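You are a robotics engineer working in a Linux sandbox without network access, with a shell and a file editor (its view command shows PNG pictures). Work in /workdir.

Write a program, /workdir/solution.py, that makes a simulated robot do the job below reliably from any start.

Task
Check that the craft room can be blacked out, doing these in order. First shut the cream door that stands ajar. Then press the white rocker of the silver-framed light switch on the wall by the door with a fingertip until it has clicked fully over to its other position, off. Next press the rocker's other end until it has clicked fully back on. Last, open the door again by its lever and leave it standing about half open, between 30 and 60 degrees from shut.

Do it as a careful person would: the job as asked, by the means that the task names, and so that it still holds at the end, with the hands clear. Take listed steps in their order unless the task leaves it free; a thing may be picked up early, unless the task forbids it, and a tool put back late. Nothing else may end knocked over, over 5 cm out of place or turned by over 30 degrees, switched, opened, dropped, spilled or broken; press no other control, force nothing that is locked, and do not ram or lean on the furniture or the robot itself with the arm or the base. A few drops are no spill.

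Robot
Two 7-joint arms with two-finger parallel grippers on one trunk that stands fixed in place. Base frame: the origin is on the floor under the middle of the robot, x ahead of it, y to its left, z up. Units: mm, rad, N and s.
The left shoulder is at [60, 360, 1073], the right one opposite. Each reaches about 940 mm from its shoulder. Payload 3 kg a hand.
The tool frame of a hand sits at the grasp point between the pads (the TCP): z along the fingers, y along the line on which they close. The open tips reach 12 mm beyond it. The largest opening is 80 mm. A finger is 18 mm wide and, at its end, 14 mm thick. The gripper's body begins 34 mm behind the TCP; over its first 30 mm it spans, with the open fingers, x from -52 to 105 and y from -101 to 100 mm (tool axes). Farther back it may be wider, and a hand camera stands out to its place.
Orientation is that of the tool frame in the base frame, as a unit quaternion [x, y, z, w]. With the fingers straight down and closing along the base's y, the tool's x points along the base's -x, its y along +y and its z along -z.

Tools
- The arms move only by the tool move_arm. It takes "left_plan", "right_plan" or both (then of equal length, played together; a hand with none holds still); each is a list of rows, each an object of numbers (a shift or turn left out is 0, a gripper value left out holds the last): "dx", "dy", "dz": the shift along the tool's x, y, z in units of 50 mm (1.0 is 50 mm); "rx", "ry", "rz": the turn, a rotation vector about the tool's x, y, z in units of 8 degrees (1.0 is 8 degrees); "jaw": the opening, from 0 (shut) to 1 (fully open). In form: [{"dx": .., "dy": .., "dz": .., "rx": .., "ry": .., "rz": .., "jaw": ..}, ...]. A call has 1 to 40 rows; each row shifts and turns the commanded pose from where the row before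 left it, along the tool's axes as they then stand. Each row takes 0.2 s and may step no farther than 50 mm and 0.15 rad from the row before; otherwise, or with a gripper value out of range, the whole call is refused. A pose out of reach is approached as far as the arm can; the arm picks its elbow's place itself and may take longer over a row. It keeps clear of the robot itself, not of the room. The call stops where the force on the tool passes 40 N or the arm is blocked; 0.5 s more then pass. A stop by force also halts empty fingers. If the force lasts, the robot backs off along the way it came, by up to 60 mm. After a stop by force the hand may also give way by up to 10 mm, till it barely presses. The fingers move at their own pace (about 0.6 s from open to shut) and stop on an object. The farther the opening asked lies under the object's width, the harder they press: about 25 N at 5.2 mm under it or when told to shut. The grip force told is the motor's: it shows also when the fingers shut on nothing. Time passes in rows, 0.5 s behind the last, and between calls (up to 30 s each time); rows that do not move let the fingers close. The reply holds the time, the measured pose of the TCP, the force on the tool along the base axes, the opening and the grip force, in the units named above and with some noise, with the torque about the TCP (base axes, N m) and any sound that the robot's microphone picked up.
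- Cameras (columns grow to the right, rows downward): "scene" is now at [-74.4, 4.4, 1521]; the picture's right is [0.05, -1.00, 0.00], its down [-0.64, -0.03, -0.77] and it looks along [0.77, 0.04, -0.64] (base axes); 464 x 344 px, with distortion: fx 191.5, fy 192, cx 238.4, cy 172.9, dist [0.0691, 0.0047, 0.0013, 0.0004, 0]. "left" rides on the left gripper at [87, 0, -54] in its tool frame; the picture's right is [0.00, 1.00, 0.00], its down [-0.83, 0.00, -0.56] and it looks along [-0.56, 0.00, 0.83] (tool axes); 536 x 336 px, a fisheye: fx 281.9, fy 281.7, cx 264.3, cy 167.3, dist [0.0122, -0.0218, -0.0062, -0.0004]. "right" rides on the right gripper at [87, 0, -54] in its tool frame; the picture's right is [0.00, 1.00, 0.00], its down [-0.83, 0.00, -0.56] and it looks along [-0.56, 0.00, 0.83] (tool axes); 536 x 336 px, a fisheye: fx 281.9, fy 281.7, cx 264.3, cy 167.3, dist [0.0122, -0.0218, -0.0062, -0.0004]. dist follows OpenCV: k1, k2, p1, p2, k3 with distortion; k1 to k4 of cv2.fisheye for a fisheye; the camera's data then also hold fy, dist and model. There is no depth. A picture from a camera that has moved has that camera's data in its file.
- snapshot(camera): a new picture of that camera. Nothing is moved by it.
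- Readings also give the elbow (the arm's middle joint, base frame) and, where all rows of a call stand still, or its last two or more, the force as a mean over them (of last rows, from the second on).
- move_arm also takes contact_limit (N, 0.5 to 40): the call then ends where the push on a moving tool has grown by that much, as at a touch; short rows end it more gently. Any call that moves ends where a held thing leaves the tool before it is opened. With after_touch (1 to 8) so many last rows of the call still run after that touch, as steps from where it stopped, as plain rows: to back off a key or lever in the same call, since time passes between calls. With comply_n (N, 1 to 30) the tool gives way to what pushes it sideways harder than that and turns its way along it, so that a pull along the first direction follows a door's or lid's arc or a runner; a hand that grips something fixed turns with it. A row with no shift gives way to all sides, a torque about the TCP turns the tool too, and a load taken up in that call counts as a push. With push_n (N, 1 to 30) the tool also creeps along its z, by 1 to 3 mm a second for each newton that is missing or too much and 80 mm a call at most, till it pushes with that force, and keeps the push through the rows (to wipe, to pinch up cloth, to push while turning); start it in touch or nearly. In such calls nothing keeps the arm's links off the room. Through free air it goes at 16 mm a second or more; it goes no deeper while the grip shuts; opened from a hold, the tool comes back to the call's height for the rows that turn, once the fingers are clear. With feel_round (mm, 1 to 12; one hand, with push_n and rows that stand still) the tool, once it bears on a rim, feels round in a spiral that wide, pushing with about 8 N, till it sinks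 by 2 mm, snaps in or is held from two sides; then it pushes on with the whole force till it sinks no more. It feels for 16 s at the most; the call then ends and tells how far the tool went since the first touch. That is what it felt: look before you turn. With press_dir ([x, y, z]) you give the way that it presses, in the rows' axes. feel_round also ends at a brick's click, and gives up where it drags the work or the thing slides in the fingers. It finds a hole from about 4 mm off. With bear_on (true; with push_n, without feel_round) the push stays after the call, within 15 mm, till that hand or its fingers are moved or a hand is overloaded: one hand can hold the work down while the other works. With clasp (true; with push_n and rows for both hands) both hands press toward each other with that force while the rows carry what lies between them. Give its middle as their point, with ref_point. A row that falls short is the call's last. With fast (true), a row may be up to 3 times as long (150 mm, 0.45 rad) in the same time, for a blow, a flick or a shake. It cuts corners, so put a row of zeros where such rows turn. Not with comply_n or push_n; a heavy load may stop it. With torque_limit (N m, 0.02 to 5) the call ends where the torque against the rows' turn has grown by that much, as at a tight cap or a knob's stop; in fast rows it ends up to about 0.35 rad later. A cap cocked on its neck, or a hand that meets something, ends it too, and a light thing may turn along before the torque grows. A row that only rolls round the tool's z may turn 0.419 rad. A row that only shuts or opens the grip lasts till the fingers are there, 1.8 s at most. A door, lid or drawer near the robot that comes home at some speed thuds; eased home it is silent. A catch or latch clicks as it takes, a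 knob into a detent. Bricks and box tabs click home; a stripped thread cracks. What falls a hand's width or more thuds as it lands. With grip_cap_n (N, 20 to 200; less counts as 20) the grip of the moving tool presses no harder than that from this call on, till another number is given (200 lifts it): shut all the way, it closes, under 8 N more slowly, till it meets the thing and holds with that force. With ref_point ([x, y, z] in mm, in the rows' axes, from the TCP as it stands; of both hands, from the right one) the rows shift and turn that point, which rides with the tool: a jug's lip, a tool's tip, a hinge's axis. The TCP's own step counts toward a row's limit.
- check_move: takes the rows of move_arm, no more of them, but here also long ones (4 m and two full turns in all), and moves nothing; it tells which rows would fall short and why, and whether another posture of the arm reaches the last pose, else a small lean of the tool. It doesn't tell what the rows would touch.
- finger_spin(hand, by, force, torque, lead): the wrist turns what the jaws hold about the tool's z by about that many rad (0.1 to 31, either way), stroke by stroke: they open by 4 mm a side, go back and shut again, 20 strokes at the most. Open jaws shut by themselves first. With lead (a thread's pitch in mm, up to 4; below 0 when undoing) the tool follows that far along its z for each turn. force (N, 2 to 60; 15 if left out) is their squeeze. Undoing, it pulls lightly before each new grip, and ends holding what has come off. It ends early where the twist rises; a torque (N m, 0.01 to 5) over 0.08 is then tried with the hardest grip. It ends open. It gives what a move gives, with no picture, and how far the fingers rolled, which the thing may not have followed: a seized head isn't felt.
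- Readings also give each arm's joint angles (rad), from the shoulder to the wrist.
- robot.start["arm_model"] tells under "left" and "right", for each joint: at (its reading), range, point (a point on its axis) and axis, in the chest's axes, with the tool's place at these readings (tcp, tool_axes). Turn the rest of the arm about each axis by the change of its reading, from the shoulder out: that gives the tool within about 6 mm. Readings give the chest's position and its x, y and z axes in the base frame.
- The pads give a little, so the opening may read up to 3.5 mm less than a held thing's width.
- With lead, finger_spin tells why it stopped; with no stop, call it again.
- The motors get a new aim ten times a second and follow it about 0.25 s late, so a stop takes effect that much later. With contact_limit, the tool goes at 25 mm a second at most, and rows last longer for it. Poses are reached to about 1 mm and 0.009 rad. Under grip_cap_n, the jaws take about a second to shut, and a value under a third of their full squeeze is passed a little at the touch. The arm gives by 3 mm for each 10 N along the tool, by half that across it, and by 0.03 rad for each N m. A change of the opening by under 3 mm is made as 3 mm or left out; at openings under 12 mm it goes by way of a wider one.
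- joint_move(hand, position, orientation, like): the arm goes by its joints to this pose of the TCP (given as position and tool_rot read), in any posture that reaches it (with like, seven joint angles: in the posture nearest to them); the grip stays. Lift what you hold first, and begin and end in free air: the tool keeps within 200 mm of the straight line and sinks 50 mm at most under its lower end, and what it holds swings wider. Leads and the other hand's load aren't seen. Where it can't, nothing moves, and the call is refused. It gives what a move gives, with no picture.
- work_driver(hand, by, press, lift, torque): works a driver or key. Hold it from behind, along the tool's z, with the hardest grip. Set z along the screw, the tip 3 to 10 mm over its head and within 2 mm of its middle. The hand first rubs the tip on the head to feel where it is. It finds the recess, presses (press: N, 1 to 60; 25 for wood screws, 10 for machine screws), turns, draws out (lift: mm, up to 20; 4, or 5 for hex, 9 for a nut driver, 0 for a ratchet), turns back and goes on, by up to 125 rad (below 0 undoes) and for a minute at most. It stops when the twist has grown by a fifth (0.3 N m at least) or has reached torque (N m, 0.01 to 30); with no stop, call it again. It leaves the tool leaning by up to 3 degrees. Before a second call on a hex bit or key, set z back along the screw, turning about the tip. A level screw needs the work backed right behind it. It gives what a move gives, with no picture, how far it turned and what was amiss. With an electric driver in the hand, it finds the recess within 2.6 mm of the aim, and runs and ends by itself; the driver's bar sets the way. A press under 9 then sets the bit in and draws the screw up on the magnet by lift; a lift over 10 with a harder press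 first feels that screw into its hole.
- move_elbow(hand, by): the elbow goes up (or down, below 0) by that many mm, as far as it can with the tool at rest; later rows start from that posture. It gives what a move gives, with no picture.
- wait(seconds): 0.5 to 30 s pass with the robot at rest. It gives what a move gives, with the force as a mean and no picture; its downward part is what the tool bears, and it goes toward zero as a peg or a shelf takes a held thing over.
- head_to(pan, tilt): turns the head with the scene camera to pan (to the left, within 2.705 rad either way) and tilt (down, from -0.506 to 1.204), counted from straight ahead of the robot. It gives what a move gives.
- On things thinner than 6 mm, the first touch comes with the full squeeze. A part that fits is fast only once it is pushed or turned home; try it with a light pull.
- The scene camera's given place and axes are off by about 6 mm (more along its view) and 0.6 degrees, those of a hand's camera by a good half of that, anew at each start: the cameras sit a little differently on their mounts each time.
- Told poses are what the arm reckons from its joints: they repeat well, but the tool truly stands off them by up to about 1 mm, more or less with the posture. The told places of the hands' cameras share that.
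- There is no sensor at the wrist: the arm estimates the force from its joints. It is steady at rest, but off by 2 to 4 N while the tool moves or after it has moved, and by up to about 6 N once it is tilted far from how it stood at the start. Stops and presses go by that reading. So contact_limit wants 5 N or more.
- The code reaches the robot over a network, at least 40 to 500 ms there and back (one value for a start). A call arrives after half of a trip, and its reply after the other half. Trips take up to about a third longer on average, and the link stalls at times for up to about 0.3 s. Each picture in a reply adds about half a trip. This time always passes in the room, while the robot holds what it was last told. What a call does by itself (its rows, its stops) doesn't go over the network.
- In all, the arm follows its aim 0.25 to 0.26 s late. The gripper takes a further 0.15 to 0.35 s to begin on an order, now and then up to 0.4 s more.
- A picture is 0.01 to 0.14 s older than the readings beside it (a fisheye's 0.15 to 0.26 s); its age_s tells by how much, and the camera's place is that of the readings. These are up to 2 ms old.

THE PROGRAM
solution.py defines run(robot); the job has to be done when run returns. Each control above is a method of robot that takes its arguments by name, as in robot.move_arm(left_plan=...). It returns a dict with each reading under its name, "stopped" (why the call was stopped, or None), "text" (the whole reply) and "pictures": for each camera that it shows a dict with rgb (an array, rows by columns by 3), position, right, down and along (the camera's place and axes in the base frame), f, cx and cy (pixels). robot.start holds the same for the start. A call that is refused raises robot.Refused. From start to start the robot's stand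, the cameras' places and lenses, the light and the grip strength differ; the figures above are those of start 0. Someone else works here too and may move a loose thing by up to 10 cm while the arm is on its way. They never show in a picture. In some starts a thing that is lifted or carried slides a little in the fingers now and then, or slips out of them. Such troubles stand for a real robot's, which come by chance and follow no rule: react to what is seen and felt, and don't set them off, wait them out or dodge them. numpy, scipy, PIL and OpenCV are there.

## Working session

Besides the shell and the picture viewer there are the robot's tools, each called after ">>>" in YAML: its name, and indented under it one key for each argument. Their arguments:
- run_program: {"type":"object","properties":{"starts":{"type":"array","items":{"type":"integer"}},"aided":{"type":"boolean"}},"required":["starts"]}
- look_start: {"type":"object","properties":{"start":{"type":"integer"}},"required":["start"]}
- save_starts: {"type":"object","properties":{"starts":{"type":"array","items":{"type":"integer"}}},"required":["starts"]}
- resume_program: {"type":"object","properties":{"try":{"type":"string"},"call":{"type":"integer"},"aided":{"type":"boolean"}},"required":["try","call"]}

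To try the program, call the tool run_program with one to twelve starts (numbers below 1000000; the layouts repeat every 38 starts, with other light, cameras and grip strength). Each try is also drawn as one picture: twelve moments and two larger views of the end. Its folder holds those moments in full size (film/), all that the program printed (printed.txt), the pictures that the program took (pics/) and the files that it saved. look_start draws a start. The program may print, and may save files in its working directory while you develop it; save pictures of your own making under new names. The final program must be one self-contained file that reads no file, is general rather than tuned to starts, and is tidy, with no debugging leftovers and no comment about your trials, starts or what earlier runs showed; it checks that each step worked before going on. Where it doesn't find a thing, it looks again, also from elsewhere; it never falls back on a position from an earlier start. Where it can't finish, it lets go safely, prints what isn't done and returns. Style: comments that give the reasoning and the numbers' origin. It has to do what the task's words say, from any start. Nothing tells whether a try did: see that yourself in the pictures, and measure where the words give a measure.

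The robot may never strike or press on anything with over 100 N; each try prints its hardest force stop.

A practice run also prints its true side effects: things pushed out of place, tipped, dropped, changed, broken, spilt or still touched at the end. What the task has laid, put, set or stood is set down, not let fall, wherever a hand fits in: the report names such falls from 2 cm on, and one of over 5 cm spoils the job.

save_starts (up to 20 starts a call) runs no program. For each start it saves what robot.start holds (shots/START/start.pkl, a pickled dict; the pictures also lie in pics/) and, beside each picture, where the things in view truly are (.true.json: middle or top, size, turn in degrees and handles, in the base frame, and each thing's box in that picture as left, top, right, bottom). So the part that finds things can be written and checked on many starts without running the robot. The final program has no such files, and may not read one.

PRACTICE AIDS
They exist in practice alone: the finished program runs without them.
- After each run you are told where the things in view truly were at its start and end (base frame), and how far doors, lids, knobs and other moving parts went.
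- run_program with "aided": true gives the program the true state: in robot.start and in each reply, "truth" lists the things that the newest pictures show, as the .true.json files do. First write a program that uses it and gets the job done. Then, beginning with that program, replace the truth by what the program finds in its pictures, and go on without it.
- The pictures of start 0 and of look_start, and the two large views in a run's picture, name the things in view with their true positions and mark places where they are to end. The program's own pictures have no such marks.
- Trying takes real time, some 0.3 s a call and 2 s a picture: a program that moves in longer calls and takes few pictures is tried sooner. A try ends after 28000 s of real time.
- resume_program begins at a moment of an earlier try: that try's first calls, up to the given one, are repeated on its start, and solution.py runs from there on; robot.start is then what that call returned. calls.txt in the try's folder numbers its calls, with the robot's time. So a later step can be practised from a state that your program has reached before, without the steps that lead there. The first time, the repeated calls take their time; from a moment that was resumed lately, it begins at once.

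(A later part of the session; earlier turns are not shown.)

```bash
cd /workdir && cat -n main.py | sed -n 1,330p
```

```text
     1	"""Shut the door, switch the light off and on again, then open the door about half way.
     2	
     3	The right hand does all the work; the left arm is only swung out of the door's way.
     4	Things are found by laying their known outlines over the pictures. A thing's pose is
     5	(x, y, z, heading), and points on it are (along, out, up); see door_axes. The lever's pose
     6	is that of the place where its spindle meets the door's face, the switch's that of the
     7	rocker's middle. A hand's pose is (position of the TCP, tool axes as columns).
     8	Units are mm, rad and N, in the base frame unless a comment says otherwise.
     9	"""
    10	import itertools
    11	from collections import namedtuple
    12	
    13	import cv2
    14	import numpy as np
    15	from scipy.spatial.transform import Rotation
    16	
    17	AHEAD, LEFT, UP = np.eye(3)
    18	DEG = np.pi / 180
    19	
    20	# Sizes of the fittings, measured in rectified hand-camera pictures.
    21	PLATE_HALF_WIDTH, PLATE_TOP, PLATE_BOTTOM, PLATE_THICKNESS = 20.0, 59.0, -88.0, 3.0
    22	# Of the lever's arched bar only the side that mirrors the room stands out: a band along here.
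    23	BAND = np.array([(-15, 60, 2), (-30, 60, 3), (-45, 60, 4), (-60, 60, 4),
    24	                 (-75, 59, 3), (-88, 58, 1), (-100, 57, -1), (-112, 56, -2)], float)
    25	BAND_HALF_WIDTH = 4.5
    26	ROCKER_HALF_WIDTH, ROCKER_HALF_HEIGHT, FRAME_HALF = 22.0, 28.0, 41.0
    27	
    28	# Corners of one fully open, black finger pad as the hand camera sees it from its nominal
    29	# place: (right, down) in the plane through the TCP, 94 mm ahead. The other is its mirror image.
    30	PAD_OUTLINE = np.array([(38.4, 28.3), (48.7, 28.3), (55.3, 40.9),
    31	                        (49.2, 51.9), (40.7, 51.9), (36.0, 37.7)])
    32	PAD_DEPTH = 94.0
    33	
    34	# A place for the hand at a thing: the TCP's point on it, and how many degrees the fingers are
    35	# turned from pointing square at it (to the left, downward, about themselves). With no roll the
    36	# jaws close vertically and the camera rides on the right, looking 34 degrees to the left.
    37	Stance = namedtuple("Stance", "point yaw pitch roll", defaults=(0,))
    38	
    39	# Views of the lever. The fingers stay at least 70 mm from the bar and do not hide it.
    40	FAR_VIEW = Stance((45, 190, 130), 8, 11)
    41	CLOSE_VIEWS = (Stance((-40, 155, 135), -5, 20), Stance((32, 172, 30), 15, 10))
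    42	# With the door swung toward the robot, these keep the wrist off the trunk.
    43	SIDE_VIEWS = (Stance((32, 163, 120), 15, 15), Stance((65, 145, 5), 25, 10))
    44	# The shut tips reach 14 mm past the TCP; 150 mm up, the gripper's body is clear of the lever.
    45	DOOR_PUSH = Stance((0, 14, 150), 0, 8)
    46	# Both grips put the bar (axis about 52 mm out) a little behind the middle of the pads.
    47	BAR_GRIP = Stance((-80, 48, 0), 18, 15)  # far enough from the spindle to turn the lever
    48	BEND_GRIP = Stance((-7, 44, 0), 44, 12)  # from beside the door's edge, to pull it wide
    49	
    50	# At the wall the hand is rolled and pitched 29 degrees: level, the wrist is at its limits.
    51	# The camera then looks nearly square at the wall. These are taken from the shut door's lever.
    52	CHANGE_OVER = Stance((20, 330, 180), -5, 20)  # room to swing the wrist round
    53	WALL_VIEWS = [Stance((along, 280, up), 0, 29, 90)
    54	              for along, up in ((300, 230), (300, 60), (500, 200), (300, 380))]
    55	# These are taken from the switch.
    56	SWITCH_VIEWS = (Stance((-30, 140, 70), 0, 29, 90), Stance((30, 110, 50), 0, 29, 90))
    57	BEFORE_SWITCH = Stance((0, 90, 20), 0, 29, 90)
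    58	
    59	# Joint angles that pick the arm's posture, well inside the joints' ranges for the work ahead.
    60	PARKED_POSTURE = [-1.57, -0.2, 0.0, 1.7, 0.0, 1.6, 0.0]
    61	LOOKING_POSTURE = [0.7, -0.4, 0.3, 2.5, -1.6, 1.2, 0.6]
    62	SWITCH_POSTURE = [0.0, -0.8, 0.0, 2.7, 0.0, 0.2, 0.0]
    63	LEVER_POSTURE = [0.6, -0.2, 0.2, 2.5, -2.3, 0.8, 0.9]
    64	
    65	LEVER_TURN = 36.5 * DEG  # the latch is free from about 30 degrees; the lever's stop is at 40
    66	PAST_LATCH = 3 * DEG  # the bolt meets its strike at 1.5 degrees
    67	# The door swings at the robot. With the bar grip the wrist meets the trunk near 30 degrees, and
    68	# the bend grip is within the wrist's range from about 20, so the grip is changed in between.
    69	CHANGE_GRIP = 23 * DEG
    70	# Well inside the 30 to 60 asked for, yet short of the 45 at which the leaf may reach the stand.
    71	HALF_OPEN = 40 * DEG
    72	
    73	
    74	class Trouble(Exception):
    75	    """A step cannot be finished; the message says why."""
    76	
    77	
    78	# ---------------------------------------------------------------- geometry
    79	
    80	def turn(axis, angle):
    81	    return Rotation.from_rotvec(axis * angle).as_matrix()
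    82	
    83	
    84	def distance(a, b):
    85	    return float(np.linalg.norm(a[:3] - b[:3]))
    86	
    87	
    88	def door_axes(heading):
    89	    """Unit vectors along the leaf (hinge to free edge) and out of its face toward the robot.
    90	
    91	    Heading 0 is a face square to the robot; it grows as the door swings toward the robot.
    92	    """
    93	    s, c = np.sin(heading), np.cos(heading)
    94	    return np.stack([-s, -c, 0 * s], -1), np.stack([-c, s, 0 * s], -1)
    95	
    96	
    97	def place(poses, points):
    98	    """Base-frame places (N x M) of M points on things at N poses."""
    99	    poses, points = np.atleast_2d(poses), np.atleast_2d(points)
   100	    along, out = door_axes(poses[:, 3])
   101	    return (poses[:, None, :3] + points[:, 0, None] * along[:, None]
   102	            + points[:, 1, None] * out[:, None] + points[:, 2, None] * UP)
   103	
   104	
   105	def swung(lever, radius, angle):
   106	    """The lever's pose once the door has swung that much farther open."""
   107	    before, after = door_axes(lever[3])[0], door_axes(lever[3] + angle)[0]
   108	    return np.append(lever[:3] + radius * (after - before), lever[3] + angle)
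   109	
   110	
   111	def swing_between(a, b, radius):
   112	    """The angle by which the door has swung if a point on it went from a to b."""
   113	    return 2 * np.arcsin(min(np.linalg.norm(a[:2] - b[:2]) / (2 * radius), 1))
   114	
   115	
   116	def hand_pose(thing, stance, back=0.0):
   117	    """The hand's pose for a stance at a thing, drawn back along the fingers by some mm."""
   118	    along, out = door_axes(thing[3])
   119	    axes = (turn(-along, stance.pitch * DEG) @ turn(UP, stance.yaw * DEG)
   120	            @ turn(-out, stance.roll * DEG) @ np.column_stack([along, -UP, -out]))
   121	    return place(thing, stance.point)[0, 0] - back * axes[:, 2], axes
   122	
   123	
   124	# ---------------------------------------------------------------- pictures
   125	
   126	def project(pic, points):
   127	    """Pixels of base-frame points, by OpenCV's lens models; far off the picture if unseen."""
   128	    offset = points - pic["position"]
   129	    x, y, z = offset @ pic["right"], offset @ pic["down"], offset @ pic["along"]
   130	    k = pic["dist"]
   131	    ahead = z > 0.3 * np.hypot(x, y)  # both polynomials fold back far outside the view
   132	    if pic["model"] == "fisheye":
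   133	        r = np.hypot(x, y) + 1e-9
   134	        t = np.arctan2(r, z)
   135	        gain = t * np.polyval([k[3], k[2], k[1], k[0], 1], t * t) / r
   136	        u, v = x * gain, y * gain
   137	    else:
   138	        x, y = x / np.where(ahead, z, 1), y / np.where(ahead, z, 1)
   139	        r2 = x * x + y * y
   140	        gain = np.polyval([k[4], k[1], k[0], 1], r2)
   141	        u = x * gain + 2 * k[2] * x * y + k[3] * (r2 + 2 * x * x)
   142	        v = y * gain + k[2] * (r2 + 2 * y * y) + 2 * k[3] * x * y
   143	    pixels = np.stack([pic["f"] * u + pic["cx"], pic["fy"] * v + pic["cy"]], -1)
   144	    return np.where(ahead[..., None], pixels, -1000.0)
   145	
   146	
   147	def sample(pic, image, points):
   148	    """Values of an image (in pic's pixels) at an N x M array of points; 0 outside it."""
   149	    return cv2.remap(image, project(pic, points).astype(np.float32), None, cv2.INTER_LINEAR)
   150	
   151	
   152	def log_colour(pic):
   153	    """Logs of red/green, blue/green and brightness: gain and colour cast only shift them."""
   154	    logs = np.log(cv2.GaussianBlur(pic["rgb"].astype(np.float32), (0, 0), 0.7) + 4)
   155	    red, green, blue = cv2.split(logs)
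   156	    return np.dstack([red - green, blue - green, logs.mean(2)])
   157	
   158	
   159	def light_map(pic):
   160	    return log_colour(pic)[..., 2].copy()
   161	
   162	
   163	def metal_map(pic):
   164	    """0..1: how much a pixel stands out from the paint around it.
   165	
   166	    Chrome mirrors the grey room, so its hue is about 0.15 off the cream, while the panels'
   167	    shadows change brightness only, and by less than 0.3. Grain is about 0.02 in hue.
   168	    """
   169	    colour = log_colour(pic)
   170	    # The paint is the median over some three backplate widths; OpenCV wants 8 bits for that.
   171	    low, span = np.float32([-0.4, -0.6, 1.0]), np.float32([0.8, 1.0, 4.6])
   172	    coded = np.clip((colour - low) / span * 255 + 0.5, 0, 255).astype(np.uint8)
   173	    paint = cv2.medianBlur(coded, 121 if pic["model"] == "fisheye" else 41) * span / 255 + low
   174	    change = colour - paint
   175	    by_hue = (np.hypot(change[..., 0], change[..., 1]) - 0.02) / 0.06
   176	    by_brightness = (np.abs(change[..., 2]) - 0.2) / 0.3
   177	    return np.clip(np.maximum(by_hue, by_brightness), 0, 1).astype(np.float32)
   178	
   179	
   180	def cream_map(pic):
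   181	    """0..1 for the head camera: the door is 0.12 yellower than the white walls and arms."""
   182	    colour = cv2.GaussianBlur(log_colour(pic), (0, 0), 1)
   183	    yellow = colour[..., 0] / 2 - colour[..., 1]
   184	    lit = colour[..., 2] > np.percentile(colour[..., 2], 30)
   185	    white = float(np.percentile(yellow[lit], 25))
   186	    return np.clip((yellow - white - 0.035) / 0.06, 0, 1)
   187	
   188	
   189	# ---------------------------------------------------------------- fitting outlines
   190	
   191	def span(low, high, step):
   192	    return np.arange(low, high + step / 2, step)
   193	
   194	
   195	def around(poses, *offsets):
   196	    """Each pose shifted by every combination of the offsets given for its numbers."""
   197	    shifts = np.array(list(itertools.product(*offsets)), float)
   198	    return (np.atleast_2d(poses)[:, None] + shifts).reshape(-1, shifts.shape[1])
   199	
   200	
   201	def best_of(score, poses):
   202	    """The best pose and its score, worked out in batches that cv2.remap can take."""
   203	    scores = np.concatenate([score(poses[i:i + 4000]) for i in range(0, len(poses), 4000)])
   204	    return poses[np.argmax(scores)], float(scores.max())
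   205	
   206	
   207	def climb(score, pose, steps):
   208	    """Pattern search from a pose, down to a quarter of the steps; a step of 0 fixes a number."""
   209	    for scale in (1, 0.5, 0.25):
   210	        offsets = [(0, -scale * s, scale * s) if s else (0,) for s in steps]
   211	        for _ in range(20):
   212	            before = pose
   213	            pose, value = best_of(score, around(pose, *offsets))
   214	            if np.array_equal(pose, before):
   215	                break
   216	    return pose, value
   217	
   218	
   219	def outline(half_width, top, bottom, out, grow):
   220	    """Six points on each side of an upright rectangle that is grown by some mm."""
   221	    t = (np.arange(6) + 0.5) / 6
   222	    heights, widths = bottom + t * (top - bottom), (2 * t - 1) * half_width * 0.8
   223	    return np.array([(side * (half_width + grow), out, h) for side in (-1, 1) for h in heights]
   224	                    + [(w, out, h) for h in (top + grow, bottom - grow) for w in widths])
   225	
   226	
   227	def camera_axes(pic):
   228	    return np.array([pic["right"], pic["down"], pic["along"]])
   229	
   230	
   231	def fit_mount(pic):
   232	    """How far the hand camera sits off its told place (in its own axes), and the fit's score.
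   233	
   234	    The open pads are at a known place in the hand, so their shift in the picture tells it.
   235	    They are darker than door or wall by more than 0.6 in log brightness.
   236	    """
   237	    light, axes = light_map(pic), camera_axes(pic)
   238	    rim = np.concatenate([PAD_OUTLINE + t * (np.roll(PAD_OUTLINE, 1, 0) - PAD_OUTLINE)
   239	                          for t in (0.25, 0.5, 0.75)])
   240	
   241	    def light_on_rim(shifts, scale):
   242	        pad = np.c_[rim.mean(0) + scale * (rim - rim.mean(0)), np.full(len(rim), PAD_DEPTH)]
   243	        pads = np.concatenate([pad, pad * (-1, 1, 1)])
   244	        return sample(pic, light, pic["position"] + (pads - shifts[:, None]) @ axes)
   245	
   246	    def score(shifts):
   247	        return np.clip((light_on_rim(shifts, 1.08) - light_on_rim(shifts, 0.92)) / 0.6, 0, 1).mean(1)
   248	
   249	    # The mount is off by some 2 mm across the view and 4 mm along it; try four times that.
   250	    shifts = around(np.zeros(3), span(-8, 8, 1), span(-8, 8, 1), span(-16, 16, 2))
   251	    return climb(score, best_of(score, shifts)[0], (0.5, 0.5, 1))
   252	
   253	
   254	def lever_score(views, poses, margin):
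   255	    """Up to 1 for each pose: metal inside the lever's outline and paint outside it.
   256	
   257	    The outline is sampled `margin` mm to either side; a wide margin forgives a rough pose.
   258	    """
   259	    inner, outer = (place(poses, outline(PLATE_HALF_WIDTH, PLATE_TOP, PLATE_BOTTOM,
   260	                                         PLATE_THICKNESS, grow)) for grow in (-margin, margin))
   261	    band = place(poses, BAND)
   262	    along = door_axes(poses[:, 3])[0][:, None]
   263	    total = 0
   264	    for pic, metal in views:
   265	        # On a round bar the band's width lies square to both the bar and the line of sight.
   266	        side = np.cross(along, band - pic["position"])
   267	        side /= np.linalg.norm(side, axis=-1, keepdims=True)
   268	        inside, outside = max(BAND_HALF_WIDTH - margin, 0) * side, (BAND_HALF_WIDTH + margin) * side
   269	        for weight, on, off in ((0.5, inner, outer), (0.25, band + inside, band + outside),
   270	                                (0.25, band - inside, band - outside)):
   271	            total = total + weight * (sample(pic, metal, on) - sample(pic, metal, off)).mean(1)
   272	    return total / len(views)
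   273	
   274	
   275	def spot_lever(pic, candidates):
   276	    """The best candidate in a head-camera picture and its score: a lever with cream around it."""
   277	    views, cream = [(pic, metal_map(pic))], cream_map(pic)
   278	    leaf = np.array([(along, 0, up) for along in (0, -100, -200) for up in (-150, -110, 90, 150)])
   279	    return best_of(lambda poses: (lever_score(views, poses, 10)
   280	                                  * sample(pic, cream, place(poses, leaf)).mean(1)), candidates)
   281	
   282	
   283	def fit_lever(pics, candidates):
   284	    """The lever's pose and score: the best candidate, refined with ever narrower margins."""
   285	    sharp = [(pic, metal_map(pic)) for pic in pics]
   286	    soft = [(pic, cv2.GaussianBlur(metal, (0, 0), 3)) for pic, metal in sharp]
   287	    pose, score = best_of(lambda poses: lever_score(soft, poses, 12), candidates)
   288	    for views, margin, step in ((soft, 8, 6), (sharp, 4, 3), (sharp, 2, 1)):
   289	        # The heading takes two views to tell; with one, the candidate's own is kept.
   290	        steps = (step, step, step, step * 0.5 * DEG if len(pics) > 1 else 0)
   291	        pose, score = climb(lambda poses: lever_score(views, poses, margin), pose, steps)
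   292	    return pose, score
   293	
   294	
   295	def switch_score(views, poses, margin):
   296	    """Up to 1 for each pose: a white rocker in a darker frame on a lighter wall.
   297	
   298	    Both steps are about 0.3 in log brightness. The frame's shadow blurs its outer edge over
   299	    some 10 mm, so that edge only confirms the find and the rocker's edge places it.
   300	    """
   301	    rocker, border = (place(poses, outline(ROCKER_HALF_WIDTH, ROCKER_HALF_HEIGHT,
   302	                                           -ROCKER_HALF_HEIGHT, 0, grow))
   303	                      for grow in (-margin, margin))
   304	    wall, frame = (place(poses, outline(FRAME_HALF, FRAME_HALF, -FRAME_HALF, 0, grow))
   305	                   for grow in (18, -7))
   306	    total = 0
   307	    for pic, light in views:
   308	        for weight, lighter, darker in ((0.7, rocker, border), (0.3, wall, frame)):
   309	            step = sample(pic, light, lighter) - sample(pic, light, darker)
   310	            total = total + weight * np.clip(step / 0.25, -1, 1).mean(1)
   311	    return total / len(views)
   312	
   313	
   314	def fit_switch(pics, candidates):
   315	    """The switch's pose and score, as in fit_lever; it keeps the candidates' heading."""
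   316	    views = [(pic, light_map(pic)) for pic in pics]
   317	    pose, score = best_of(lambda poses: switch_score(views, poses, 6), candidates)
   318	    for margin in (4, 2):
   319	        steps = (margin, margin / 2, margin / 2, 0)
   320	        pose, score = climb(lambda poses: switch_score(views, poses, margin), pose, steps)
   321	    return pose, score
   322	
   323	
   324	# ---------------------------------------------------------------- the arms and cameras
   325	
   326	class Hand:
   327	    """One arm: turns poses into rows and keeps its last readings."""
   328	
   329	    def __init__(self, robot, name):
   330	        self.robot, self.name = robot, name
```

```bash
cd /workdir && cat -n main.py | sed -n '331,$p'; cat dev.py; cat summ.sh
```

```text
   331	        self.clicks = 0
   332	        self.mount_shift, self.mount_score = np.zeros(3), 0.5  # a worse fit is not the pads
   333	        self.note(robot.start)
   334	        self.aim = self.pose  # the commanded pose, from which the next row counts
   335	
   336	    def note(self, reply):
   337	        self.pose = (np.array(reply[f"{self.name}_position"], float),
   338	                     Rotation.from_quat(reply[f"{self.name}_tool_rot"]).as_matrix())
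   339	        self.opening = reply[f"{self.name}_opening"]
   340	        self.stopped = reply["stopped"]
   341	        self.clicks += sum(line.count("click") for line in reply["text"].splitlines()
   342	                           if line.startswith("heard"))
   343	
   344	    def play(self, rows, **options):
   345	        """Send rows, 40 to a call; False if the arm was stopped or they were out of its reach."""
   346	        for first in range(0, len(rows), 40):
   347	            reply = self.robot.move_arm(**{f"{self.name}_plan": rows[first:first + 40]}, **options)
   348	            self.note(reply)
   349	            if self.stopped or "out of reach" in reply["text"]:
   350	                self.aim = self.pose
   351	                return False
   352	        return True
   353	
   354	    def move(self, poses, step, jaw=None, **options):
   355	        """Go on from the commanded pose through these, by `step` mm and 0.11 rad a row at most."""
   356	        position, axes = self.aim
   357	        rows = []
   358	        for goal, goal_axes in poses:
   359	            spin = Rotation.from_matrix(axes.T @ goal_axes).as_rotvec()
   360	            count = int(np.ceil(max(distance(goal, position) / step,
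   361	                                    np.linalg.norm(spin) / 0.11, 1)))
   362	            for _ in range(count):
   363	                values = np.append(axes.T @ (goal - position) / 50, spin / (8 * DEG)) / count
   364	                row = dict(zip(("dx", "dy", "dz", "rx", "ry", "rz"), values.tolist()))
   365	                rows.append(row if jaw is None else {**row, "jaw": jaw})
   366	                axes = axes @ turn(spin, 1 / count)
   367	            position = goal
   368	        self.aim = poses[-1]
   369	        return self.play(rows, **options)
   370	
   371	    def travel(self, *poses, jaw=None):
   372	        """Move through free air, counting from the measured pose so that errors do not add up."""
   373	        self.aim = self.pose
   374	        self.move(poses, 35, jaw)
   375	        if self.stopped:
   376	            raise Trouble(f"the {self.name} arm met something: {self.stopped}")
   377	
   378	    def change_posture(self, pose, posture):
   379	        position, axes = pose
   380	        self.note(self.robot.joint_move(hand=self.name, position=position.tolist(), like=posture,
   381	                                        orientation=Rotation.from_matrix(axes).as_quat().tolist()))
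   382	        self.aim = self.pose
   383	        if self.stopped:
   384	            raise Trouble(f"the {self.name} arm met something: {self.stopped}")
   385	
   386	    def press(self, shift, force):
   387	        """Creep on by a shift; True if it met that force first.
   388	
   389	        At 5 mm a second the 0.25 s that a stop takes adds only some 4 N.
   390	        """
   391	        position, axes = self.aim
   392	        self.move([(position + shift, axes)], 1, contact_limit=force)
   393	        return bool(self.stopped)
   394	
   395	    def set_jaw(self, jaw):
   396	        self.play([{"jaw": jaw}] * 2)
   397	
   398	    def let_go(self):
   399	        """Open the jaws to 56 mm and draw them straight back, slowly."""
   400	        self.set_jaw(0.7)
   401	        position, axes = self.aim = self.pose
   402	        self.move([(position - 55 * axes[:, 2], axes)], 15)
   403	
   404	    def look(self):
   405	        """A picture of the hand's camera, with the camera's place corrected."""
   406	        self.note(self.robot.wait(seconds=0.5))  # pictures are up to 0.26 s old
   407	        pic = self.robot.snapshot(camera=self.name)["pictures"][self.name]
   408	        if self.opening > 78 and self.mount_score < 0.9:
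   409	            shift, score = fit_mount(pic)
   410	            if score > self.mount_score:
   411	                self.mount_shift, self.mount_score = shift, score
   412	        return {**pic, "position": pic["position"] + self.mount_shift @ camera_axes(pic)}
   413	
   414	    def look_from(self, poses):
   415	        """A picture from each pose; open jaws leave the middle of the view free."""
   416	        pics = []
   417	        for pose in poses:
   418	            self.travel(pose, jaw=1.0)
   419	            pics.append(self.look())
   420	        return pics
   421	
   422	
   423	def head_look(robot, pan, tilt):
   424	    robot.head_to(pan=pan, tilt=tilt)
   425	    robot.wait(seconds=0.5)
   426	    return robot.snapshot(camera="scene")["pictures"]["scene"]
   427	
   428	
   429	def clear_the_view(robot, hand):
   430	    """Draw both hands back from the door and park the left arm at the side, off its sweep."""
   431	    left = Hand(robot, "left")
   432	    (_, y, z), axes = left.pose
   433	    left.travel((np.array([380, y + 30, z]), axes))
   434	    left.change_posture((np.array([60.0, 840, 1300]), turn(UP, 90 * DEG) @ axes), PARKED_POSTURE)
   435	    (_, y, z), axes = hand.pose
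   436	    hand.travel((np.array([400, y - 30, z]), axes), (np.array([400.0, -360, 1280]), axes))
   437	
   438	
   439	# ---------------------------------------------------------------- finding things
   440	
   441	def lever_from_head(robot, candidates, pan, tilt):
   442	    """The lever's rough pose and the head camera's place; the head looks about if need be."""
   443	    for more_pan, more_tilt in ((0, 0), (0.3, 0), (-0.3, 0), (0, -0.25), (0, 0.25)):
   444	        pic = head_look(robot, pan + more_pan, tilt + more_tilt)
   445	        lever, score = spot_lever(pic, candidates)
   446	        if score > 0.3:  # only a few pixels wide, the lever scores 0.4 to 0.6
   447	            return lever, pic["position"]
   448	    raise Trouble("the head camera does not find the door's lever")
   449	
   450	
   451	def lever_from_hand(hand, guess, candidates, views):
   452	    """The lever's pose to about 3 mm, from views that are taken around the guess."""
   453	    elsewhere = np.zeros(4)
   454	    for _ in range(4):
   455	        pics = hand.look_from([hand_pose(guess + elsewhere, view) for view in views])
   456	        lever, score = fit_lever(pics, candidates)
   457	        if score < 0.45:  # a true fit scores about 0.75; from higher up the chrome mirrors other things
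   458	            elsewhere += (0, -15, 30, 0)
   459	        elif distance(lever, guess) > 60:  # seen from afar: go and look from close by
   460	            guess = lever
   461	        else:
   462	            return lever
   463	    raise Trouble("the hand camera does not find the door's lever")
   464	
   465	
   466	def near(lever):
   467	    """Candidates for a lever that is known to some 30 mm and 20 degrees."""
   468	    return around(lever, *[span(-40, 40, 8)] * 3, span(-20, 20, 10) * DEG)
   469	
   470	
   471	def find_lever(robot, hand):
   472	    """Find the lever with nothing known but that it is in reach, about a metre up."""
   473	    anywhere = around(np.zeros(4), span(250, 1000, 12), span(-500, 600, 10), [1000],
   474	                      span(0, 40, 20) * DEG)
   475	    guess, eye = lever_from_head(robot, anywhere, 0.1, 0.55)
   476	    # That gives the line of sight; the hand camera tells how far along it the lever is.
   477	    line = [np.append(eye + k * (guess[:3] - eye), guess[3]) for k in span(0.75, 1.25, 0.012)]
   478	    candidates = around(line, [0], span(-24, 24, 8), span(-24, 24, 8), span(-10, 10, 10) * DEG)
   479	    hand.change_posture(hand_pose(guess, FAR_VIEW), LOOKING_POSTURE)
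   480	    guess = lever_from_hand(hand, guess, candidates, [FAR_VIEW])
   481	    return lever_from_hand(hand, guess, near(guess), CLOSE_VIEWS)
   482	
   483	
   484	def find_radius(robot, lever):
   485	    """The distance from the spindle to the hinge: how far the cream goes in the door's plane."""
   486	    reach = span(300, 1200, 4)
   487	    points = place(lever, [(-r, 0, up) for up in span(-400, 400, 50) for r in reach])
   488	    for pan in (0.4, 0.2, 0.6):
   489	        pic = head_look(robot, pan, 0.4)
   490	        cream = np.median(sample(pic, cream_map(pic), points.reshape(-1, len(reach), 3)), 0)
   491	        radius = reach[np.argmax(np.cumsum(cream - 0.5))]
   492	        if 530 < radius < 900:  # room doors are 610 to 930 mm wide
   493	            return radius
   494	    raise Trouble("the door's hinge side is not to be seen")
   495	
   496	
   497	def find_switch(hand, shut):
   498	    """Find the switch on the wall past the shut door's free edge, and measure it from close by."""
   499	    hand.travel(hand_pose(shut, CHANGE_OVER))
   500	    hand.change_posture(hand_pose(shut, WALL_VIEWS[0]), SWITCH_POSTURE)
   501	    wall = place(shut, around(np.zeros(3), span(130, 750, 6), (0, 25), span(-250, 450, 6)))[0]
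   502	    candidates = np.c_[wall, np.full(len(wall), shut[3])]
   503	    for view in WALL_VIEWS:
   504	        guess, score = fit_switch(hand.look_from([hand_pose(shut, view)]), candidates)
   505	        if score > 0.5:  # a true fit scores 0.7 to 1
   506	            pics = hand.look_from([hand_pose(guess, close) for close in SWITCH_VIEWS])
   507	            switch, score = fit_switch(pics, around(guess, span(-40, 40, 5), span(-20, 20, 4),
   508	                                                    span(-20, 20, 4), [0]))
   509	            if score > 0.5:
   510	                return switch
   511	    raise Trouble("the light switch is not to be seen")
   512	
   513	
   514	# ---------------------------------------------------------------- the steps
   515	
   516	def shut_door(hand, lever, radius):
   517	    """Push the door along its arc until the latch clicks; returns the shut door's lever."""
   518	    for force in (28, 36):  # a catch takes up to 25 N; at 40 the arm stops by itself
   519	        start = hand_pose(lever, DOOR_PUSH)[0]
   520	        hand.travel(hand_pose(lever, DOOR_PUSH, 100), jaw=0.0)
   521	        hand.travel(hand_pose(lever, DOOR_PUSH, 25))
   522	        clicks, swing = hand.clicks, 0.0
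   523	        for _ in range(8):
   524	            # Swing it until something resists, then creep: the bolt rides up its strike for
   525	            # about 20 mm. If the door goes on past that, it was only stiff.
   526	            hand.move([hand_pose(swung(lever, radius, -swing - more), DOOR_PUSH)
   527	                       for more in span(0, 24, 1) * DEG], 15, contact_limit=7)
   528	            inward = -door_axes(lever[3] - swing_between(start, hand.pose[0], radius))[1]
   529	            home = hand.press(35 * inward, force)
   530	            swing = swing_between(start, hand.pose[0], radius)
   531	            if home:
   532	                break
   533	        pushed = swung(lever, radius, -swing)
   534	        hand.travel(hand_pose(pushed, DOOR_PUSH, 110))
   535	        latched = hand.clicks > clicks
   536	        lever = lever_from_hand(hand, pushed, near(pushed), CLOSE_VIEWS)
   537	        sprang_back = (lever - pushed)[:3] @ door_axes(lever[3])[1]
   538	        if latched and sprang_back < 10:
   539	            return lever
   540	    raise Trouble("the door does not latch")
   541	
   542	
   543	def flip_rocker(hand, switch, ends, brighter):
   544	    """Press these ends in turn (1 top, -1 bottom) until the light changes; returns that end.
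   545	
   546	    An end that is already down does not give, so trying it does no harm.
   547	    """
   548	    def brightness():
   549	        return float(np.median(light_map(hand.look())))
   550	
   551	    inward = -door_axes(switch[3])[1]
   552	    hand.travel(hand_pose(switch, BEFORE_SWITCH), jaw=0.0)
   553	    before = brightness()
   554	    for end in ends:
   555	        # The pitched tips touch 17 mm ahead of the TCP and 2 mm above it. They are set 18 mm
   556	        # from the rocker's middle, 10 mm inside its end, and start some 15 mm off it.
   557	        ready = hand_pose(switch, BEFORE_SWITCH._replace(point=(0, 36, 18 * end - 2)))
   558	        hand.travel(ready)
   559	        clicks = hand.clicks
   560	        for depth, force in ((32, 14), (12, 28)):  # lightly first; a switch takes up to 25 N
   561	            hand.press(depth * inward, force)
   562	            if hand.clicks > clicks:
   563	                break
   564	        hand.travel(ready, hand_pose(switch, BEFORE_SWITCH))
   565	        change = (brightness() - before) * (1 if brighter else -1)
   566	        if change > 0.08:  # the lamp makes about 0.4 in log brightness
   567	            return end
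   568	    raise Trouble("the light does not change when the rocker is pressed")
   569	
   570	
   571	def hold_pose(lever, grip, down=0.0):
   572	    """The pose of a hand that holds the lever, with the lever turned down by an angle."""
   573	    position, axes = hand_pose(lever, grip)
   574	    spin = turn(door_axes(lever[3])[1], down)
   575	    return lever[:3] + spin @ (position - lever[:3]), spin @ axes
   576	
   577	
   578	def unlatch(hand, lever, radius):
   579	    """Turn the held lever down, draw the door past its latch and ease the lever up again.
   580	
   581	    Returns whether the door came.
   582	    """
   583	    def bearing():
   584	        offset = hand.pose[0] - lever[:3]
   585	        return np.arctan2(-offset @ UP, -offset @ door_axes(lever[3])[0])
   586	
   587	    # The arm gives under the lever's spring, by some 8 degrees; measure that and make up for it.
   588	    level, down, free = bearing(), 0.0, True
   589	    for _ in range(3):
   590	        missing = min(LEVER_TURN - (bearing() - level), 52 * DEG - down)
   591	        if free and missing > DEG:
   592	            angles = np.linspace(down, down + missing, int(missing / (3 * DEG)) + 2)[1:]
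   593	            free = hand.move([hold_pose(lever, BAR_GRIP, a) for a in angles], 5)
   594	            down += missing
   595	    ajar = swung(lever, radius, PAST_LATCH)
   596	    # A door that is still latched is not pulled harder than a free one may need.
   597	    free = free and hand.move([hold_pose(ajar, BAR_GRIP, down)], 5, contact_limit=25)
   598	    # The last 15 degrees go slowly, so that the lever comes home quietly.
   599	    angles = [*np.linspace(down, 15 * DEG, 10), *np.linspace(15 * DEG, 0, 26)]
   600	    hand.move([hold_pose(ajar if free else lever, BAR_GRIP, a) for a in angles], 5)
   601	    return free
   602	
   603	
   604	def pull_door(hand, lever, radius, grip, swing, latched=False):
   605	    """Take the lever, pull the door open by an angle and let go.
   606	
   607	    Returns where the lever is if it stayed in the fingers; the caller looks whether it did.
   608	    """
   609	    hold = hold_pose(lever, grip)
   610	    hand.travel(hand_pose(lever, grip, 70), hand_pose(lever, grip, 37), jaw=0.7)
   611	    hand.move([hold], 5, contact_limit=8)
   612	    if distance(hand.pose[0], hold[0]) < 8:
   613	        hand.set_jaw(0.0)
   614	        holding = 10 < hand.opening < 26  # the bar is 16 to 19 mm thick
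   615	        if holding and (not latched or unlatch(hand, lever, radius)):
   616	            # Giving way sideways takes up what the hinge's place is off by.
   617	            first = PAST_LATCH if latched else 0.0
   618	            hand.move([hold_pose(swung(lever, radius, angle), grip)
   619	                       for angle in span(first + DEG, swing, DEG)], 15, comply_n=6)
   620	    went = swing_between(hold[0], hand.pose[0], radius + grip.point[0])
   621	    hand.let_go()
   622	    return swung(lever, radius, went)
   623	
   624	
   625	def open_door(robot, hand, shut, radius):
   626	    """Open the door by its lever and take the hand away; returns the angle that it is seen at.
   627	
   628	    Each pull starts from where the door is seen to be, so a missed or lost grip is made good.
   629	    """
   630	    hand.travel(hand_pose(shut, WALL_VIEWS[0]))
   631	    hand.change_posture(hand_pose(shut, BAR_GRIP, 230), LEVER_POSTURE)
   632	    arc = [swung(shut, radius, angle) for angle in span(0, 62, 0.5) * DEG]
   633	    candidates = around(arc, [0], span(-24, 24, 8), [0], [0])
   634	    # Beside the leaf's edge and pointing down, the hand hides nothing from the head.
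   635	    resting = hand_pose(np.array([300.0, -130, 1150, 0]), Stance((0, 0, 0), 0, 63))
   636	    lever, angle = shut, 0.0
   637	    for _ in range(7):
   638	        if angle < CHANGE_GRIP - 3 * DEG:
   639	            guess = pull_door(hand, lever, radius, BAR_GRIP, CHANGE_GRIP - angle,
   640	                              latched=angle < PAST_LATCH - DEG)
   641	            lever = lever_from_hand(hand, guess, candidates, SIDE_VIEWS)
   642	            angle = swing_between(shut, lever, radius)
   643	            continue
   644	        pull_door(hand, lever, radius, BEND_GRIP, HALF_OPEN - angle)
   645	        position, axes = hand.pose
   646	        way_out = [hand.pose, (position - 150 * LEFT + 60 * UP, turn(LEFT, 0.4) @ axes), resting]
   647	        hand.travel(*way_out[1:])
   648	        lever, _ = lever_from_head(robot, candidates, 0.3, 0.8)
   649	        angle = swing_between(shut, lever, radius)
   650	        if angle > 57 * DEG:  # the angle is measured to about 3 degrees
   651	            raise Trouble("the door has swung too far open")
   652	        if angle > 33 * DEG:
   653	            return angle
   654	        hand.travel(*way_out[1::-1])
   655	        if angle < CHANGE_GRIP + 3 * DEG:  # wider open, there is no room for the side views
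   656	            lever = lever_from_hand(hand, lever, candidates, SIDE_VIEWS)
   657	            angle = swing_between(shut, lever, radius)
   658	    raise Trouble(f"the door only came to {angle / DEG:.0f} degrees")
   659	
   660	
   661	def run(robot):
   662	    hand = Hand(robot, "right")
   663	    to_do = ["shut the door", "switch the light off", "switch it on again", "open the door"]
   664	    try:
   665	        clear_the_view(robot, hand)
   666	        ajar = find_lever(robot, hand)
   667	        radius = find_radius(robot, ajar)
   668	        shut = shut_door(hand, ajar, radius)
   669	        to_do.pop(0)
   670	        switch = find_switch(hand, shut)
   671	        end = flip_rocker(hand, switch, (1, -1, 1, -1), brighter=False)
   672	        to_do.pop(0)
   673	        flip_rocker(hand, switch, (-end, -end, -end), brighter=True)
   674	        to_do.pop(0)
   675	        angle = open_door(robot, hand, shut, radius)
   676	        print(f"Done: door shut, light off and on again, door left {angle / DEG:.0f} degrees open.")
   677	    except (Trouble, robot.Refused) as trouble:
   678	        print(f"Not done: {', '.join(to_do)}. Reason: {trouble}")
   679	        hand.let_go()


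# ---- development harness
import pickle as _pk, time as _tm
np.set_printoptions(precision=1, suppress=True, linewidth=220)
class _Proxy:
    def __init__(s, r): s._r = r; s.n = 0
    def __getattr__(s, k):
        a = getattr(s._r, k)
        if k not in ('move_arm', 'joint_move', 'snapshot', 'head_to', 'wait'): return a
        def f(**kw):
            s.n += 1; o = a(**kw)
            if k == 'snapshot':
                pic = o['pictures'][kw['camera']]; _pk.dump(pic, open(f'p{s.n:03d}.pkl', 'wb'))
                print(s.n, 'snap', kw['camera'], 'light %.2f' % np.median(light_map(pic)))
            elif k in ('move_arm', 'joint_move'):
                h = 'left' if 'left_plan' in kw or kw.get('hand') == 'left' else 'right'
                ex = [l[:110] for l in o['text'].split('\n') if not l.startswith(('left_', 'right_', 'chest', 'head pan', 'clock', 'left joints', 'right joints', 'stops so far'))]
                print(s.n, k[0], o['clock'], len(kw.get(h + '_plan', [])), {a: b for a, b in kw.items() if a in ('contact_limit', 'comply_n')} or '', o[h + '_position'], 'F', o[h + '_force'], o[h + '_opening'], np.round(o[h + '_joint angles'], 2).tolist(), ex or '')
            return o
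        return f
def _log(name):
    fn = globals()[name]
    def g(*a, **k):
        t = _tm.process_time(); r = fn(*a, **k)
        def sh(v):
            if isinstance(v, np.ndarray) and v.shape == (4,): return v * [1, 1, 1, 1 / DEG]
            return round(v, 2) if isinstance(v, float) else v
        print('   ==', name, *([sh(v) for v in r] if isinstance(r, tuple) else [sh(r)]), '%.1fs' % (_tm.process_time() - t)); return r
    globals()[name] = g
for _n in ('fit_mount', 'spot_lever', 'fit_lever', 'fit_switch', 'find_radius', 'pull_door', 'unlatch', 'flip_rocker'): _log(_n)
_run = run
def run(robot): _run(_Proxy(robot))
#!/bin/bash
for d in "$@"; do echo "## $d"; awk '/==/{sub(/ +== /,""); sub(/ [0-9.]+s$/,""); printf "%s; ", $0; next} /snap/{printf "L%s ", $5; next} /heard|reach|stopped/{ if (match($0,/heard: [a-z, ]*/)) printf "<%s> ", substr($0,RSTART+7,RLENGTH-7); if ($0 ~ /reach/) printf "<OOR %s> ", $1; next} /one:/{print}' $d/printed.txt | sed 's/  */ /g'; done
```

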